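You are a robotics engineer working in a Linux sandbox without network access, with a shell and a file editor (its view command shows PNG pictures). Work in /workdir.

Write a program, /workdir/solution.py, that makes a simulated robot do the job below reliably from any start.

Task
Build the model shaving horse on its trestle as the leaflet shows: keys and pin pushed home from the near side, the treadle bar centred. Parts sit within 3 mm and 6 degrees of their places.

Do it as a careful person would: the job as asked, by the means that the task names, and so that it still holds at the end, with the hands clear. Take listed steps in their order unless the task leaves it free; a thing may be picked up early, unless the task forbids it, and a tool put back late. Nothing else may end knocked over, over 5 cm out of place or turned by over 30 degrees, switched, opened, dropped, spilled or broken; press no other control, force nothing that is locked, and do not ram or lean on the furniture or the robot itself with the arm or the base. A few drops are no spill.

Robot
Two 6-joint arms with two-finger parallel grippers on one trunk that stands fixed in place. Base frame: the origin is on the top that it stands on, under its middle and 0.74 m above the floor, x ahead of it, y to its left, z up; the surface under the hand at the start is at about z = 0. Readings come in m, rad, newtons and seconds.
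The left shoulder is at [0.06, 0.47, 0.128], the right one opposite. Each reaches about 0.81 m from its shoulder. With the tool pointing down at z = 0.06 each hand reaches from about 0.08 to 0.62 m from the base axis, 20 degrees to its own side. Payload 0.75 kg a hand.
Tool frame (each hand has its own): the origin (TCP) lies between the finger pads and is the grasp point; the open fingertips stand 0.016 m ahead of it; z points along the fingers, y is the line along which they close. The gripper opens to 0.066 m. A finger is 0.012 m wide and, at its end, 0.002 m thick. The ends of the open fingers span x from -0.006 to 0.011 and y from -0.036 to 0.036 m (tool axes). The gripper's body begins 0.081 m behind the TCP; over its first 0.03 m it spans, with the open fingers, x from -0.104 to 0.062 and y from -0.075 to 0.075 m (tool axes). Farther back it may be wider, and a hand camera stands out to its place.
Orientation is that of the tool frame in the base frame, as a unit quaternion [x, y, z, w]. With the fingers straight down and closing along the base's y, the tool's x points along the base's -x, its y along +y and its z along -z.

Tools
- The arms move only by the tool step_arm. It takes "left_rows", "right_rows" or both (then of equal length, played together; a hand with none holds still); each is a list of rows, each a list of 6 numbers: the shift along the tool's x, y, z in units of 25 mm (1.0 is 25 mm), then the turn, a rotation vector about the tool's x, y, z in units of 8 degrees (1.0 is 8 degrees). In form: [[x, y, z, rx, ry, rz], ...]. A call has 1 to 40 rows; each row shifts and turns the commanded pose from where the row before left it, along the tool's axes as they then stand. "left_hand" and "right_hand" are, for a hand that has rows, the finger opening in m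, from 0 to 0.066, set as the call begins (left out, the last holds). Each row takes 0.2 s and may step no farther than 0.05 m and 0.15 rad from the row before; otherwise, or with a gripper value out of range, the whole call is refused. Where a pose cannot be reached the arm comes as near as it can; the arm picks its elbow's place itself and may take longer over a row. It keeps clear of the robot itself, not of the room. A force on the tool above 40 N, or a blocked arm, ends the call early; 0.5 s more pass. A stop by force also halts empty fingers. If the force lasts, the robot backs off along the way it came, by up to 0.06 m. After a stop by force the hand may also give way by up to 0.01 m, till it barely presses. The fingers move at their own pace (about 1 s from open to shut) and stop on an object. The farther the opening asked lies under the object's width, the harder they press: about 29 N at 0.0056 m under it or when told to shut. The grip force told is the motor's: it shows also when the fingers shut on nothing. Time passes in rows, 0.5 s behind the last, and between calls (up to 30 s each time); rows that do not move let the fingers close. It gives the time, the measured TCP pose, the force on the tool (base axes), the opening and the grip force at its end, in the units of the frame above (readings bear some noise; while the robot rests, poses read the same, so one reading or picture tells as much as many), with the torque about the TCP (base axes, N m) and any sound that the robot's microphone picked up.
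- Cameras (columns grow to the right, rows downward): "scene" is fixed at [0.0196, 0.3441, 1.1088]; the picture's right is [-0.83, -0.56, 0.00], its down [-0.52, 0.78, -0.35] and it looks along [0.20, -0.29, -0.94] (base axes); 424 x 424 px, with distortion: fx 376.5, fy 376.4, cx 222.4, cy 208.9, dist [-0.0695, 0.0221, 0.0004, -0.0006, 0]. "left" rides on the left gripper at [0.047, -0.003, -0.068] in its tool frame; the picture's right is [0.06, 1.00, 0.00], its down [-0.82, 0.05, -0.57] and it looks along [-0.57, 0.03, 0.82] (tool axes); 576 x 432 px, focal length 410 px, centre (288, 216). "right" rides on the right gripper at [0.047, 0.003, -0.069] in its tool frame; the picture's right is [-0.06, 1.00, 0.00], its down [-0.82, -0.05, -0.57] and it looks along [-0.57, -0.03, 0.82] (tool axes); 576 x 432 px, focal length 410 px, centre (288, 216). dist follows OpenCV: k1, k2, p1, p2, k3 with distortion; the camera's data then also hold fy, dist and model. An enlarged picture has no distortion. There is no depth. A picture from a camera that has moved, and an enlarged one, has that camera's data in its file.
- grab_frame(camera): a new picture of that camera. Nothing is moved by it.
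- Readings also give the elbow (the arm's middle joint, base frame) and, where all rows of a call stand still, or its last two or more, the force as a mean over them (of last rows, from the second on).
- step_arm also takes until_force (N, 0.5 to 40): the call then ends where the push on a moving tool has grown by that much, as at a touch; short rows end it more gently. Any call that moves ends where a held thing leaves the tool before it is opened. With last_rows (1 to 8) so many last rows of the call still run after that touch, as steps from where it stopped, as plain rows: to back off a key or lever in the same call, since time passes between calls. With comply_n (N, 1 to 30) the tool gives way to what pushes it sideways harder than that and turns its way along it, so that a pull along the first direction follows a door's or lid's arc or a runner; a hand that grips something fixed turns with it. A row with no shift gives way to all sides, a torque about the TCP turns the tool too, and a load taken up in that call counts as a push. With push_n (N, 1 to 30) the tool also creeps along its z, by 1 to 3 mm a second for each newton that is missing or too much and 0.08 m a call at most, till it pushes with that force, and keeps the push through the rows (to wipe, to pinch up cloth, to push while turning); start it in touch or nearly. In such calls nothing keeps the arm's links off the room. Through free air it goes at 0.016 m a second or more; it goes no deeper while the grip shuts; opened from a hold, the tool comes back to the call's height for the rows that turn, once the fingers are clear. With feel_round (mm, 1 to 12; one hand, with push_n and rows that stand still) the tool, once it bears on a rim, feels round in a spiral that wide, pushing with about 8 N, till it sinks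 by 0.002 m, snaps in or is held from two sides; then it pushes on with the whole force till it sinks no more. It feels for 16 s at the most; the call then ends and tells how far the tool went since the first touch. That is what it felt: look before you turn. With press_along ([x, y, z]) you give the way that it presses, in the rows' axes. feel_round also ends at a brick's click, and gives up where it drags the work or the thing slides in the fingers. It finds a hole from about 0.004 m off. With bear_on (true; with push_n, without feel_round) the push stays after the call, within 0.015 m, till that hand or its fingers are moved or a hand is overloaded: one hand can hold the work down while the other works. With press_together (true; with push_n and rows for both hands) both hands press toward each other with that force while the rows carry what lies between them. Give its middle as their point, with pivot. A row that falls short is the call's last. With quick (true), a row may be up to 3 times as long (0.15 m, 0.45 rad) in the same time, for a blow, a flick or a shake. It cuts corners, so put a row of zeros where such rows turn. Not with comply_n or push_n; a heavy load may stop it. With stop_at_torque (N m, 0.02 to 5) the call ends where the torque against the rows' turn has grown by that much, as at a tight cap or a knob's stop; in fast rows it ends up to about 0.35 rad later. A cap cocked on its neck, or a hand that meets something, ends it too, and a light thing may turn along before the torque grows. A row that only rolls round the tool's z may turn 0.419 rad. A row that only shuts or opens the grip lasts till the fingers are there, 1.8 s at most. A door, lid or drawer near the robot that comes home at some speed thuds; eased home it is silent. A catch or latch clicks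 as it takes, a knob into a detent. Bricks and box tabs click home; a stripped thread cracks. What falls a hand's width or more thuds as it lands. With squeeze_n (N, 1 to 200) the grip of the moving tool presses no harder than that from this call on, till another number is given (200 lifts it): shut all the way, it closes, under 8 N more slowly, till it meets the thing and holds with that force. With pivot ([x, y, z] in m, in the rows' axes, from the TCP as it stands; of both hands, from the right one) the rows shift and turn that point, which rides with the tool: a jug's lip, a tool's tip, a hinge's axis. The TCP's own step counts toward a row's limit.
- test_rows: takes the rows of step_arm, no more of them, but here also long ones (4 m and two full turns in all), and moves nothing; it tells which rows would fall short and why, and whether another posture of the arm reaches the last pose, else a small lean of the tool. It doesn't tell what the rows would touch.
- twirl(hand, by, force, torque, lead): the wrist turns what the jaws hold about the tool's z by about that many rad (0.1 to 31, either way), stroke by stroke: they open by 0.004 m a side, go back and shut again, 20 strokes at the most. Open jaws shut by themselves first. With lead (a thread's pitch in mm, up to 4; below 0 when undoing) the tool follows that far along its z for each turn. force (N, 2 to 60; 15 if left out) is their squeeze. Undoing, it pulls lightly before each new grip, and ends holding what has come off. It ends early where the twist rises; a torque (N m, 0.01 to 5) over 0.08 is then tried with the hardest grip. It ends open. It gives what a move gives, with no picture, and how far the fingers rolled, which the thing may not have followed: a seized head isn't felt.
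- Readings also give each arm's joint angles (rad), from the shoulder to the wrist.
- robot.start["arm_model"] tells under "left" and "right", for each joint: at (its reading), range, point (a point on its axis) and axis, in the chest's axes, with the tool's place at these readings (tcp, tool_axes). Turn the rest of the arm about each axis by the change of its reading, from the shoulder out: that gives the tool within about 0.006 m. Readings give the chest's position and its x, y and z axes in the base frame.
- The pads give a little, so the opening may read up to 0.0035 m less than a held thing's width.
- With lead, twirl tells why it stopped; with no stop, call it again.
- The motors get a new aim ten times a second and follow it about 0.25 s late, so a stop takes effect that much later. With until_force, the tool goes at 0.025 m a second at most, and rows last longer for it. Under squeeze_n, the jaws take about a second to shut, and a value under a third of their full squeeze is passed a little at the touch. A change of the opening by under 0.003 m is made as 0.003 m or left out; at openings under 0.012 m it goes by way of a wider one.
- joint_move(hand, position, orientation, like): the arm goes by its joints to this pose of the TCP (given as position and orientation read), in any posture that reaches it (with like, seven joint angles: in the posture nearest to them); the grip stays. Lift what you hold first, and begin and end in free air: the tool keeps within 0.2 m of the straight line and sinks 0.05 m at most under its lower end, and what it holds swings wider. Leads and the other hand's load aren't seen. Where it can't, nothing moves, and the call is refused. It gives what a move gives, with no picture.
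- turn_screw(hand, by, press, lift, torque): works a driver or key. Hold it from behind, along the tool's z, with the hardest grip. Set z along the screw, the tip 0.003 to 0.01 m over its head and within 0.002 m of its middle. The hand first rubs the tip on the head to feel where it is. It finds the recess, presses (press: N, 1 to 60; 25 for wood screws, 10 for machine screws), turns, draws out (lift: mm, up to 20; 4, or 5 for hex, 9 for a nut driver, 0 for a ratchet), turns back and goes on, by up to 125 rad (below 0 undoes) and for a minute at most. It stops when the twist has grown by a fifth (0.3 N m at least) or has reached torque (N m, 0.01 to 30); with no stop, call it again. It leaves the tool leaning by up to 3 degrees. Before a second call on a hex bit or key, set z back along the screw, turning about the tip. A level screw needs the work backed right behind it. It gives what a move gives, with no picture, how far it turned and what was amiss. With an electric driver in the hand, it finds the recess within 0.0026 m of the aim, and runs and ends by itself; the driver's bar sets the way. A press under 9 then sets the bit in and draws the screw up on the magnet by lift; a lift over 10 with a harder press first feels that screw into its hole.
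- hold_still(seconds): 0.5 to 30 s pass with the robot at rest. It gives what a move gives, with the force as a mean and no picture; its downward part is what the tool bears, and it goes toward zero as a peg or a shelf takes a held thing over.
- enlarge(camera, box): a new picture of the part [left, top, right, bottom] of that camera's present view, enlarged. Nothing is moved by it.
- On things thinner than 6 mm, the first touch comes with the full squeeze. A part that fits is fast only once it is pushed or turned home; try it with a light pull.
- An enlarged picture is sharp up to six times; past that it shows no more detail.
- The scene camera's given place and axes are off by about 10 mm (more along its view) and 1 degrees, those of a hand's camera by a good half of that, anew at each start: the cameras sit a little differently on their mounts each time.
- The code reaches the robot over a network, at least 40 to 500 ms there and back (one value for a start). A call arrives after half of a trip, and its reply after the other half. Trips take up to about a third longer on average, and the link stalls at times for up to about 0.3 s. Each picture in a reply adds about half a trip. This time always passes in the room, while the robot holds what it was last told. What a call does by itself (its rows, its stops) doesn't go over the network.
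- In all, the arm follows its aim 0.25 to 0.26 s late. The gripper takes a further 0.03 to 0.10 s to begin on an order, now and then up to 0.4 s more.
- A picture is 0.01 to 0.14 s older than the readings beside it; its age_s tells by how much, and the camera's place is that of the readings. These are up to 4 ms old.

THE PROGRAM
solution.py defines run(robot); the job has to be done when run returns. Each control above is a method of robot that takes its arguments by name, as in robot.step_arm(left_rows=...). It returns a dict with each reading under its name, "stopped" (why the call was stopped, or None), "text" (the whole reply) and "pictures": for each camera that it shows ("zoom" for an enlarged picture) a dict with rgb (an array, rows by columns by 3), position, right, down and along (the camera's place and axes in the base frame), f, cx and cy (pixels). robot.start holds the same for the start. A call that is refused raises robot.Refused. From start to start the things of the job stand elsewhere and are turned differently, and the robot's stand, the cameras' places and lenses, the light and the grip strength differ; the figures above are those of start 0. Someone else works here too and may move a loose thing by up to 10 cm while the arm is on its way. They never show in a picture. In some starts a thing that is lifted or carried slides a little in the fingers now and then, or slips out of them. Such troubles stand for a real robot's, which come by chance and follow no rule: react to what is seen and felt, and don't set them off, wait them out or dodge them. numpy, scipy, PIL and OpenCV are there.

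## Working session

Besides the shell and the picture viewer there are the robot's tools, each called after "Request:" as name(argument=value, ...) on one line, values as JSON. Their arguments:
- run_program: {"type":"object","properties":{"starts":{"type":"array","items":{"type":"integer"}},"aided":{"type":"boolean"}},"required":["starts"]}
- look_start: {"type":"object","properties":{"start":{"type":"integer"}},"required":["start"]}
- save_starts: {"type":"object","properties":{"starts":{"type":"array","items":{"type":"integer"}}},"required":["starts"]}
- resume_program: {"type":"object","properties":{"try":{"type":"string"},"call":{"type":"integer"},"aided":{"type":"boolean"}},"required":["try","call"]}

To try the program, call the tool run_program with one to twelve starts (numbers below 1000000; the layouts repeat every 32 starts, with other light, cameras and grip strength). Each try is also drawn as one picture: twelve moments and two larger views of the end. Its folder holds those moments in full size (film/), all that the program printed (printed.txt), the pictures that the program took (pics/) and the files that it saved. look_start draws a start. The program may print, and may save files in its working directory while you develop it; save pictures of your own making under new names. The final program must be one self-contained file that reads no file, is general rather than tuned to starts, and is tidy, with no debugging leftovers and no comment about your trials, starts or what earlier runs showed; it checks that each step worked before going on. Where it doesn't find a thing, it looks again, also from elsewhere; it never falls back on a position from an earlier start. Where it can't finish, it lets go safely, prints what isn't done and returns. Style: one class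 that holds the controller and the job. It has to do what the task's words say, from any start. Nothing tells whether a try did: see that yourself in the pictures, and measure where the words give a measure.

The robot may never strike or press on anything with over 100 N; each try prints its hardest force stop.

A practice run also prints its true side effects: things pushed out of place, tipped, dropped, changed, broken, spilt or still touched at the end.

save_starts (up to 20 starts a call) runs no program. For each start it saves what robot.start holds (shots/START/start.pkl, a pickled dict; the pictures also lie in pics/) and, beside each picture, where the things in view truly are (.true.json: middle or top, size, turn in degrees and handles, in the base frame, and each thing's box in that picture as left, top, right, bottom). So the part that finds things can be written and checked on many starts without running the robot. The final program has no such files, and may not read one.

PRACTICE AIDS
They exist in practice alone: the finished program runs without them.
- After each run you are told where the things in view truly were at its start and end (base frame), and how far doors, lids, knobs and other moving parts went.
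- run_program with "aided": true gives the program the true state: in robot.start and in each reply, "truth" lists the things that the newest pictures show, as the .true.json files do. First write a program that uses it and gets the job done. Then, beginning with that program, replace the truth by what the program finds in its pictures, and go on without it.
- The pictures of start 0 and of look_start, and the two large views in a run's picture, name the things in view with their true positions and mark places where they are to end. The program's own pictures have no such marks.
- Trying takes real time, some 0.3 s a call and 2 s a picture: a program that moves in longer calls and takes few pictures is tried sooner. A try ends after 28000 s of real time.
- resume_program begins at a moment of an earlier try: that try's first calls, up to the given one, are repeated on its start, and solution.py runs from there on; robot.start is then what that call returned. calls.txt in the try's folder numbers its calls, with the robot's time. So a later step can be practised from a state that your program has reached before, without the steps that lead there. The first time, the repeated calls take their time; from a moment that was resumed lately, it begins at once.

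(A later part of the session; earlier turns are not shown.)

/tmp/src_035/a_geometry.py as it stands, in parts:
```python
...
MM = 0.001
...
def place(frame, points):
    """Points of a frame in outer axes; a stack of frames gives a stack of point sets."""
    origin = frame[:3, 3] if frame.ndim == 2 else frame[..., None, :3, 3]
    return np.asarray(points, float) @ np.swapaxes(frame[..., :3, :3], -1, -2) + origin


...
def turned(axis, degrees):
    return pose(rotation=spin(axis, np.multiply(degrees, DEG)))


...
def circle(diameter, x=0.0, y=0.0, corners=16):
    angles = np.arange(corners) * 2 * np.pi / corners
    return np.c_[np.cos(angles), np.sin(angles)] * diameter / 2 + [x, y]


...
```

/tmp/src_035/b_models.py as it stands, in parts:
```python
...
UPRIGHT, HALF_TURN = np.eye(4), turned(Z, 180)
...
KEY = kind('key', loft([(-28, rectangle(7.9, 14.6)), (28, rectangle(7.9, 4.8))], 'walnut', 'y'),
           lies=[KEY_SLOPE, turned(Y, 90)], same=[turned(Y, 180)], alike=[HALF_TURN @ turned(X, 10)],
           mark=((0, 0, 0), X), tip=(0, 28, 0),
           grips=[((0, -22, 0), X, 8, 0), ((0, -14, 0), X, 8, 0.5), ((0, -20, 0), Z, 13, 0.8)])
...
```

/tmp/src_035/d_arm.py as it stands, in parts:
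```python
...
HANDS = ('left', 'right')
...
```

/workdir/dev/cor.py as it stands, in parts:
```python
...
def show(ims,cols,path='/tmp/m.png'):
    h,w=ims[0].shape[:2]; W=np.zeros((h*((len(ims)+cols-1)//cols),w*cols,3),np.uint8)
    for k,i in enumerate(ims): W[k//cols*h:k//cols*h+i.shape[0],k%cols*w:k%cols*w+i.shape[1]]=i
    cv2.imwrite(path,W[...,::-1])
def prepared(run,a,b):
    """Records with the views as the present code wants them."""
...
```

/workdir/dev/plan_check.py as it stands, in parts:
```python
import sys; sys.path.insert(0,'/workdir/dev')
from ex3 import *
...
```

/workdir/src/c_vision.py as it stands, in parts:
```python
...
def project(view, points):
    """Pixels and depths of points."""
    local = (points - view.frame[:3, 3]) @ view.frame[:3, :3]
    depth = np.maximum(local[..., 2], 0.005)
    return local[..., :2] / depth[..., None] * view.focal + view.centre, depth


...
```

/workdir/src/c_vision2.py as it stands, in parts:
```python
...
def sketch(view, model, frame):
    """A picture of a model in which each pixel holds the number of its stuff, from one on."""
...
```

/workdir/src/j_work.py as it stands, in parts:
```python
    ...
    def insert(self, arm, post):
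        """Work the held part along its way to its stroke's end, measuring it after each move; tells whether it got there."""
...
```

View /tmp/m.png

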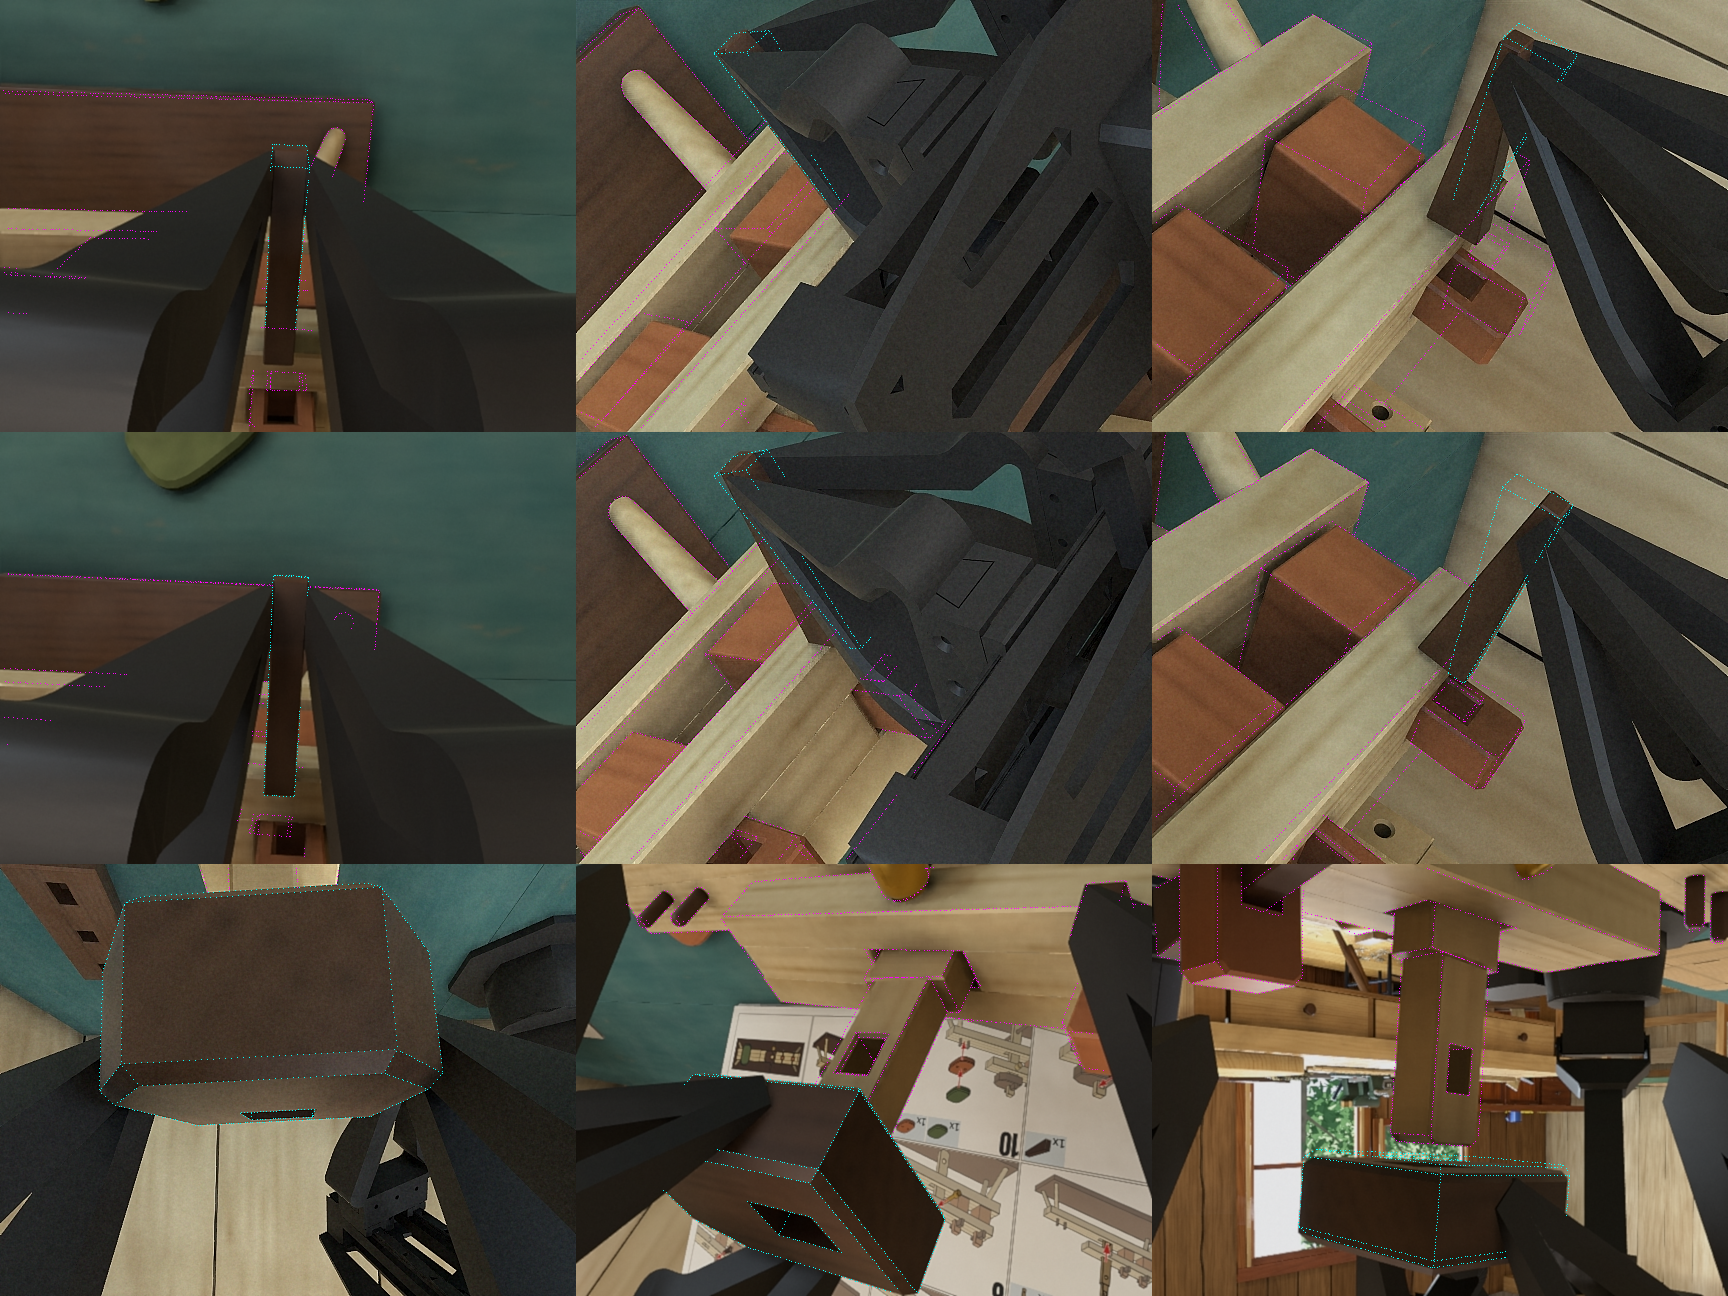

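```bash
cd /workdir; W=160 ./lg 035_start103 466 533 | grep -v -E 'approach|glide'; W=160 ./lg 035_start103 709 809 | grep -v -E 'approach|glide' | cut -c1-130
```

```text
466 === checkpoint 466 key
466 plan key:loose@[21. -44. 0.5] R cost 6.6 at [0. -17. 12.] z [-0.4 0.2 -0.9] w 8 relay 
466 plan key:loose@[37.1 -41.6 0.5] R cost 5.9 at [0. -25.4 12.6] z [0.2 0.1 -1.] w 8 relay 
466 plan key:loose@[25.4 -29.8 1.6] R cost 5.9 at [0. -23.7 12.9] z [0. 0. -1.] w 8 relay 
466 > inspect key:loose@[37.1 -41.6 0.5]
471 locate #64 sh 0.58 col 0.83 m 37 d [0.1 0.6 -0.][-0.2 -0.1 -0.4] arm [-0.1 -0.6 1.2][0.6 0.2 -0.] 
471 locate #65 sh 0.70 col 0.88 m 49 d [-1.4 -0.4 -0.][-3.4 -2.3 -0.3] arm [1.4 0.4 1.][0.5 -0.2 0.1] 
474 < inspect (10s)
474 plan key:loose@[36.9 -41.6 0.5] R cost 5.9 at [0. -23.7 12.9] z [0.1 -0. -1.] w 8 relay 
474 > pick R key:loose@[36.9 -41.6 0.5]
477 locate #66 sh 0.78 col 0.77 m 60 d [1.6 0.3 -0.][-2. -0.5 0.9] arm [-1.6 -0.3 0.9][0.2 0.2 -0.1] 
481 locate #67 sh 0.72 col 0.84 m 45 d [1. 0.2 -0.][-2.1 -1.7 -0.7] arm [-0.1 -0. 0.][0. 0. 0.] 
487 squeeze gap 6.8 
489 fit_grip sh 0.84 gap 6.8 [0. -0.5 -6.5][2.5 -9. 0.7]#68 
489 < pick (10s)
489 > put_down R
492 fit_grip sh 0.76 gap 6.8 [1. 0. 3.5][0. 4. -0.]#69 
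495 > release R loose
499 < release 
499 < put_down (10s)
500 === checkpoint 500 key
500 plan key:loose@[21. -44. 0.5] R cost 6.7 at [0. -17. 12.] z [-0.4 0.2 -0.9] w 8 relay 
500 plan key:loose@[22.1 -4.5 0.5] L cost 2.3 at [0. -20.3 12.9] z [-0. -0.2 -1.] w 8 side 1 end 0 
500 plan key:loose@[25.4 -29.8 1.6] R cost 6.0 at [0. -25.4 12.6] z [0.2 0. -1.] w 8 relay 
500 > inspect key:loose@[22.1 -4.5 0.5]
503 locate #70 sh 0.68 col 0.90 m 49 d [-0.3 0.6 -0.][-0. -0.1 -0.7] arm [0.3 -0.6 0.7][0. 0.3 0.] 
503 locate #71 sh 0.77 col 0.92 m 59 d [-0.3 0.2 -0.][0.2 -2.5 -1.] arm [0.3 -0.2 0.8][0. 0.2 0.1] 
507 < inspect (7s)
507 plan key:loose@[22.1 -4.5 0.5] L cost 2.5 at [0. -20.3 12.9] z [-0. -0.2 -1.] w 8 side 1 end 0 
507 > pick L key:loose@[22.1 -4.5 0.5]
514 locate #72 sh 0.65 col 0.92 m 33 d [0.1 0.4 -0.1][0. 0. 0.5] arm [-0.1 -0.4 2.][-0. -0.1 -0.1] 
518 locate #73 sh 0.57 col 0.86 m 28 d [-0.5 -3.2 -0.][0. 0. -0.5] arm [0. 0.2 0.1][0. -0. 0.] 
524 squeeze gap 7.0 
526 fit_grip sh 0.73 gap 7.0 [1.3 0.2 -0.8][-0. -0.8 -0.5]#74 
526 < pick (13s)
531 look_on eyes [-15.9 -15.9 4.8] [-12.6 -12.6 25.4] 
533 > insert L
709 A False #118 sh 0.31/0.47 [49. 19. 26.][104. 144. 161.] arm [0. 0. 0.][0. 0. 0.] 
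709 A False #119 sh 0.36/0.54 [51. 30.][104. 169.] arm [0. 0. 0.][0. 0. 0.] 
709 A False #120 sh 0.30/0.53 [47. 20.][104. 145.] arm [0. 0. 0.][0. 0. 0.] 
709 < insert False (122s)
709 depth 11.7 off [-0.7 -0. 0.9] ang [2.1 0. -0.1] ERR [-2.4 16.9 4.4] 
709 > release L started
711 TEXT heard: thud
713 < release 
715 find_depth False #121 sh 0.08 [2. 12.] depth 11.7 
715 A False #122 sh 0.18/0.18 [7. 25.][0. 0.] arm [0.6 -0.2 -1.4][0.1 0.3 0.2] 
715 > examine key:started@[34.6 19. 16.2]
720 find_depth False #123 sh 0.11 [9.] depth 11.7 
720 A False #124 sh 0.22/0.22 [19.][0.] arm [-5.2 -2.1 -0.9][-0. 0. 0.5] 
728 find_trestle #125 sh 0.82 [35.3 3.5] -92.7 
731 find_depth False #126 sh 0.13 [11.] depth 11.7 
731 A False #127 sh 0.30/0.30 [23.][0.] arm [0.2 -1. -1.6][0. -0.1 0.5] 
736 find_depth False #128 sh 0.18 [13.] depth 11.7 
736 A False #129 sh 0.34/0.34 [20.][0.] arm [-1.5 0.7 -1.8][-0.5 -0.4 0.1] 
736 < examine False (17s)
736 check key:lost@[34.9 19.1 16.2] depth 11.7 (18s)
744 find_trestle #130 sh 0.80 [35.3 3.5] -92.7 
745 === checkpoint 745 key
745 > search key:lost@[34.9 19.1 16.2]
753 find key:loose@[20.2 19.3 0.5] 
753 < search 
753 plan key:loose@[21. -44. 0.5] R cost 6.3 at [0. -17. 12.] z [-0.4 0.2 -0.9] w 8 relay 
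753 plan key:loose@[20.2 19.3 0.5] L cost 1.7 at [0. -22. 13.] z [0.1 0. -1.] w 8 side 1 end 0 
753 plan key:loose@[25.4 -29.8 1.6] R cost 5.8 at [0. -23.7 12.9] z [0. 0. -1.] w 8 relay 
753 > inspect key:loose@[25.4 -29.8 1.6]
758 locate #131 sh 0.84 col 0.62 m 75 d [-0.4 0. 0.][-0.1 -0.1 0.2] arm [0.4 -0. -1.5][0.1 0.3 -0.1] 
758 locate #132 sh 0.69 col 0.55 m 46 d [0.8 0.4 -0.][-0.8 2.6 0.9] arm [-0.8 -0.4 0.5][0. -0.1 -0.1] 
758 < inspect 
758 plan key:loose@[25.4 -29.8 1.6] R cost 5.8 at [0. -25.4 12.6] z [0.2 0. -1.] w 8 relay 
758 > pick R key:loose@[25.4 -29.8 1.6]
761 locate #133 sh 0.88 col 0.73 m 64 d [0.1 0. 0.][0. -0.1 -0.1] arm [-0.1 -0. -1.6][-0.1 0.4 0.] 
765 locate #134 sh 0.79 col 0.89 m 63 d [-0. 0.1 0.][0. -0. 0.1] arm [0. -0. -0.1][-0. 0. -0.] 
769 squeeze gap 6.8 
771 fit_grip sh 0.90 gap 6.8 [-0.2 -0.4 -0.][0. -0.9 0.2]#135 
771 < pick (8s)
771 > put_down R
775 fit_grip sh 0.89 gap 6.8 [-0.2 -0.1 0.2][-0. -0.1 0.1]#136 
778 > release R loose
782 < release 
782 < put_down (11s)
783 === checkpoint 783 key
783 plan key:loose@[21. -44. 0.5] R cost 6.6 at [0. -18.6 12.6] z [-0.3 0.2 -0.9] w 8 relay 
783 plan key:loose@[20.2 19.3 0.5] L cost 1.7 at [0. -22. 13.] z [0.1 0. -1.] w 8 side 1 end 0 
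783 plan key:loose@[20.3 0.8 0.5] L cost 1.9 at [0. -25.4 12.6] z [-0.2 0.1 -1.] w 8 side 1 end 0 
783 > inspect key:loose@[20.3 0.8 0.5]
789 locate #137 sh 0.80 col 0.92 m 70 d [0.3 -0.8 0.][0.1 0. 0.2] arm [-0.3 0.8 -0.1][-0.1 -0.1 -0.] 
789 locate #138 sh 0.60 col 0.75 m 39 d [0.1 -0.4 0.][-0. -1.6 1.] arm [-0.1 0.4 -0.7][0.2 0.2 -0.1] 
789 < inspect 
789 plan key:loose@[20.3 0.8 0.5] L cost 1.9 at [0. -25.4 12.6] z [-0.2 0.1 -1.] w 8 side 1 end 0 
789 > pick L key:loose@[20.3 0.8 0.5]
792 locate #139 sh 0.82 col 0.83 m 55 d [-0.7 0.1 -0.][0.1 0.1 0.2] arm [0.7 -0.1 1.2][-0.2 -0.3 -0.] 
796 locate #140 sh 0.80 col 0.85 m 55 d [-0.3 0.3 0.][0.1 0.1 -0.1] arm [0. -0. -0.1][-0. -0. 0.] 
800 squeeze gap 6.8 
802 fit_grip sh 0.89 gap 6.8 [0. -0. -0.3][-0.3 0.2 0.2]#141 
802 < pick (8s)
807 look_on eyes [-15.9 -15.9 4.8] [0. -17.8 25.4] 
809 > insert L
```

```bash
cd /workdir; ls runs/035_start103/pics | awk -F_ '$1>=470 && $1<=510' | tr '\n' ' '; python3 - <<'E'
import cv2,glob,numpy as np
fs=[f for n in (471,474,503,507) for f in glob.glob(f'/workdir/runs/035_start103/pics/*{n}_*.png')]
print(fs)
ims=[cv2.resize(cv2.imread(f),(480,360)) for f in fs[:4]]
if ims: cv2.imwrite('/tmp/m.png',np.hstack(ims))
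E
```

```text
471_zoom.json 471_zoom.png 474_left.json 474_left.png 475_zoom.json 475_zoom.png 478_zoom.json 478_zoom.png 481_left.json 481_left.png 482_zoom.json 482_zoom.png 487_zoom.json 487_zoom.png 490_left.json 490_left.png 491_zoom.json 491_zoom.png 496_zoom.json 496_zoom.png 498_left.json 498_left.png 499_zoom.json 499_zoom.png 501_left.json 501_left.png 502_zoom.json 502_zoom.png 504_left.json 504_left.png 505_zoom.json 505_zoom.png 507_left.json 507_left.png 508_zoom.json 508_zoom.png ['/workdir/runs/035_start103/pics/471_zoom.png', '/workdir/runs/035_start103/pics/474_left.png', '/workdir/runs/035_start103/pics/507_left.png', '/workdir/runs/035_start103/pics/1507_zoom.png']
```

View /tmp/m.png

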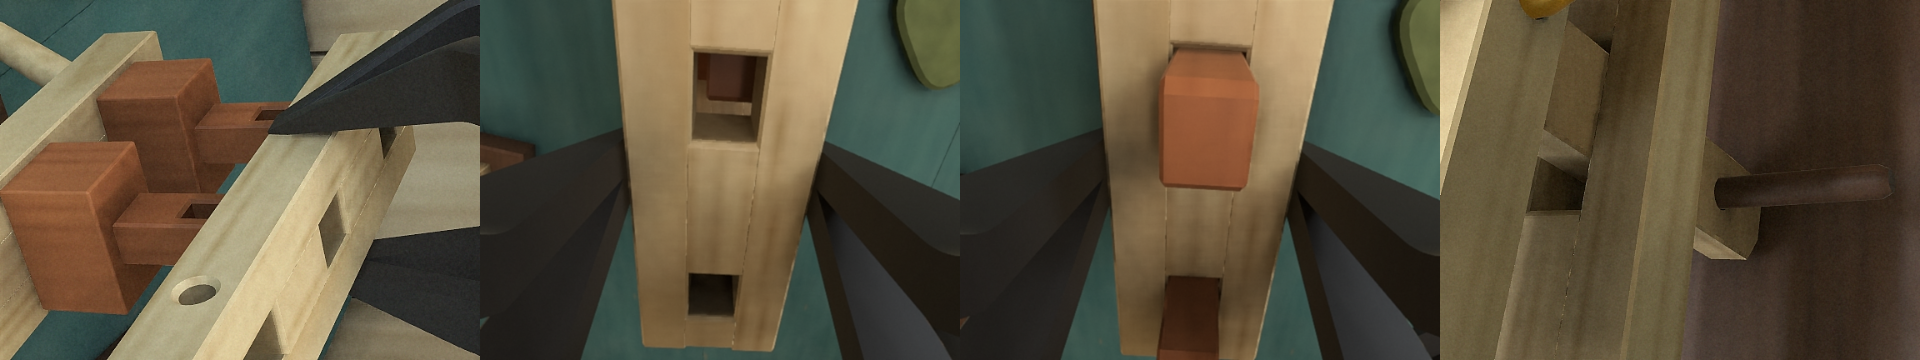

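```bash
cd /workdir; cat > pic <<'E'
#!/usr/bin/env python3
"""pic RUN cols call...: pictures taken at these calls"""
import sys,glob,os,cv2,numpy as np
d=glob.glob(f'/workdir/runs/{sys.argv[1]}*')[0]; cols=int(sys.argv[2])
calls=[int(l.split()[0]) for l in open(d+'/calls.txt') if l[0].isdigit() and l.split()[3] in('grab_frame','enlarge')]
fs=sorted((f for f in glob.glob(d+'/pics/*.png') if not os.path.basename(f).startswith('000_')),key=lambda f:int(os.path.basename(f).split('_')[0]))
ims=[]
for n in map(int,sys.argv[3:]):
    k=min(range(len(calls)),key=lambda k:abs(calls[k]-n)); im=cv2.resize(cv2.imread(fs[k]),(480,360)); cv2.putText(im,str(calls[k]),(3,15),0,.5,(0,255,255)); ims.append(im); print(fs[k])
while len(ims)%cols: ims.append(ims[0]*0)
cv2.imwrite('/tmp/m.png',np.vstack([np.hstack(ims[i:i+cols]) for i in range(0,len(ims),cols)]))
E
chmod +x pic; ./pic 035_start103 4 471 474 503 507
```

```text
/workdir/runs/035_start103/pics/521_zoom.png
/workdir/runs/035_start103/pics/524_zoom.png
/workdir/runs/035_start103/pics/554_zoom.png
/workdir/runs/035_start103/pics/558_zoom.png
```

View /tmp/m.png

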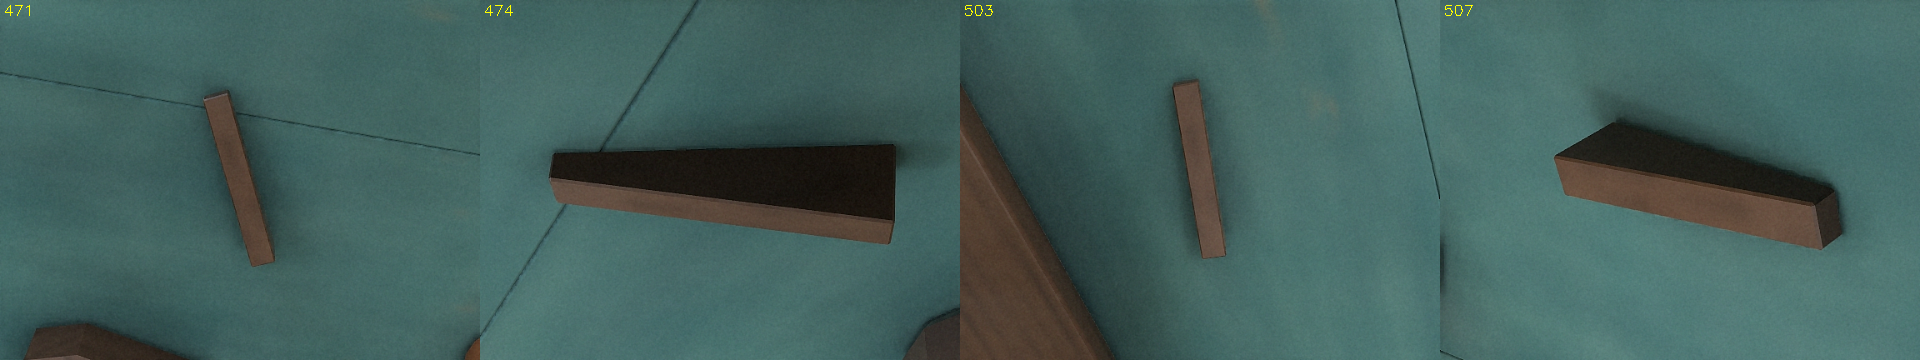

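```bash
cd /workdir/dev; cat > /tmp/t6.py <<'E'
import sys; sys.path.insert(0,'/workdir/dev')
from cor import *
for s in (10,-10):
  for f in (KEY.rests[0],KEY.rests[0]@KEY.same[1]):
    print(s,round(f[2,2]),np.sort(place(f@HALF_TURN@turned(X,s),KEY.model.corners)[:,2]/MM))
ims=[]
for run,n in(('035_start103',551),('035_start103',1008),('035_start103',1304)):
 for n,e,thing,vs,truth in prepared(run,n,n):
  for v in vs[1:]:
    im=v.rgb.copy(); w=vs[0].arm; k=HANDS.index(w.name); m,T=v.blockers[k]
    mask=sketch(v,m,T)>0
    for c,r in zip(*v.balls):
        p,z=project(v,c)
        if z>0.03: 
            mm=np.zeros(mask.shape,np.uint8); cv2.circle(mm,tuple(np.int32(p)),int(r*v.focal/z),1,-1); mask|=mm>0
    im[mask]=im[mask]*0.6+np.array([90,0,0]); ims.append(im)
show(ims,3)
E
timeout 300 python3 /tmp/t6.py
```

```text
10 1 [-9.47 -9.47  4.64  4.64  9.76  9.76 14.4  14.4 ]
10 -1 [ 0.    0.    0.    0.    4.78  4.78 14.54 14.54]
-10 1 [ 0.    0.    0.    0.    4.78  4.78 14.54 14.54]
-10 -1 [-9.47 -9.47  4.64  4.64  9.76  9.76 14.4  14.4 ]
```

View /tmp/m.png

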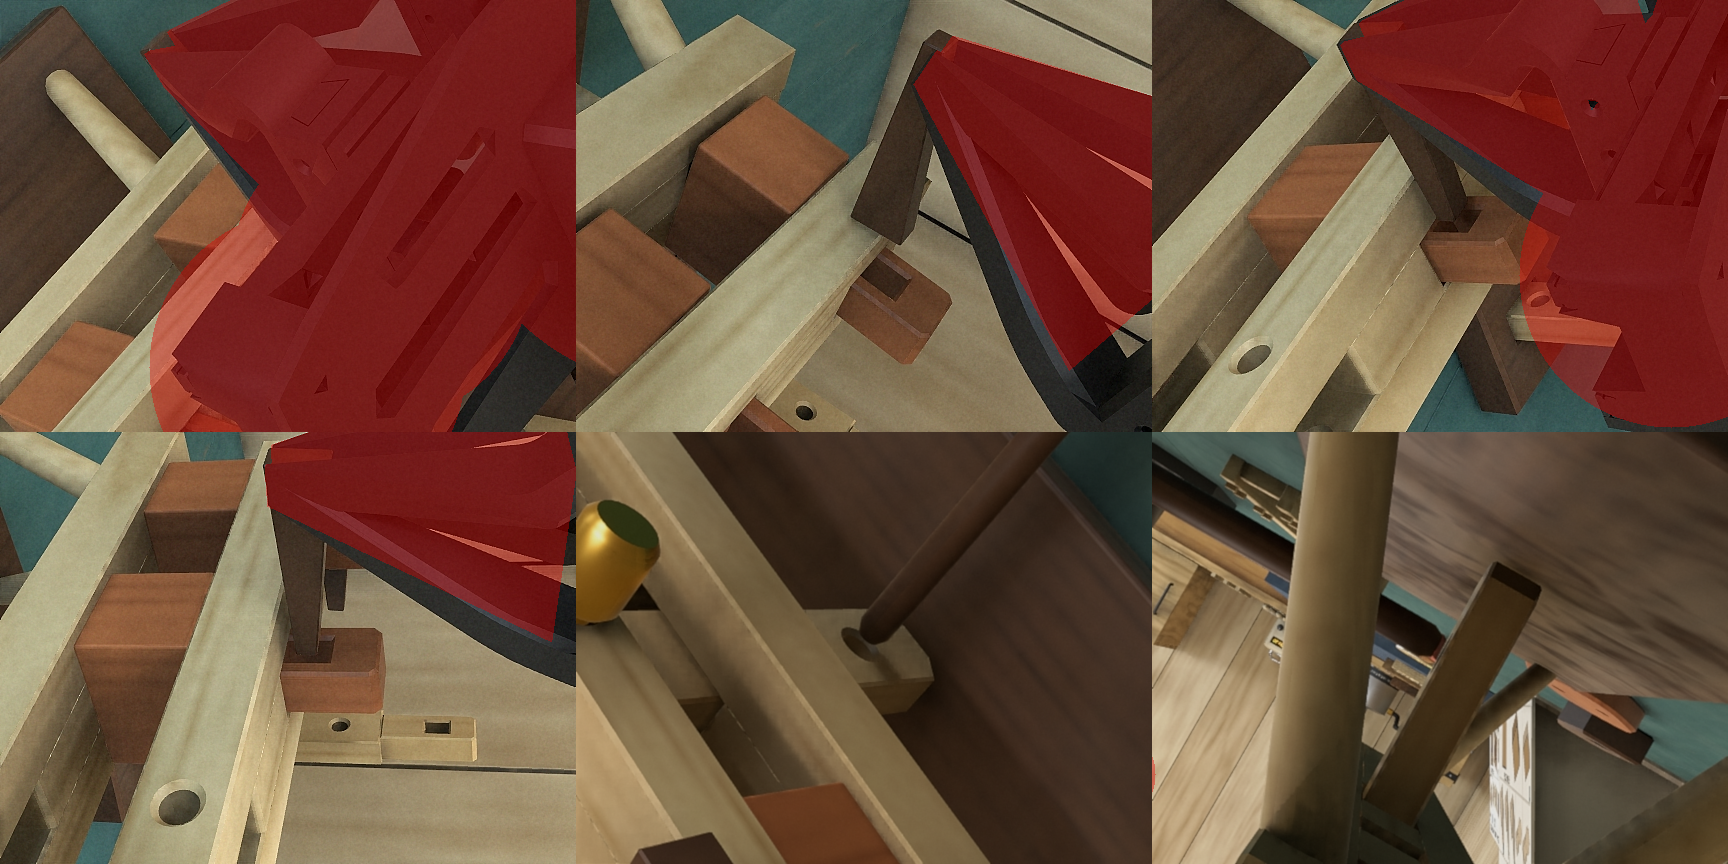

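```bash
cd /workdir && wc -l src/*.py
```

```text
   239 src/a_geometry.py
   126 src/b_models.py
   243 src/c_vision.py
   165 src/c_vision2.py
   219 src/d_arm.py
   289 src/f_class.py
   254 src/g_survey.py
   136 src/h_plan.py
   189 src/i_measure.py
   287 src/j_work.py
  2147 total
```

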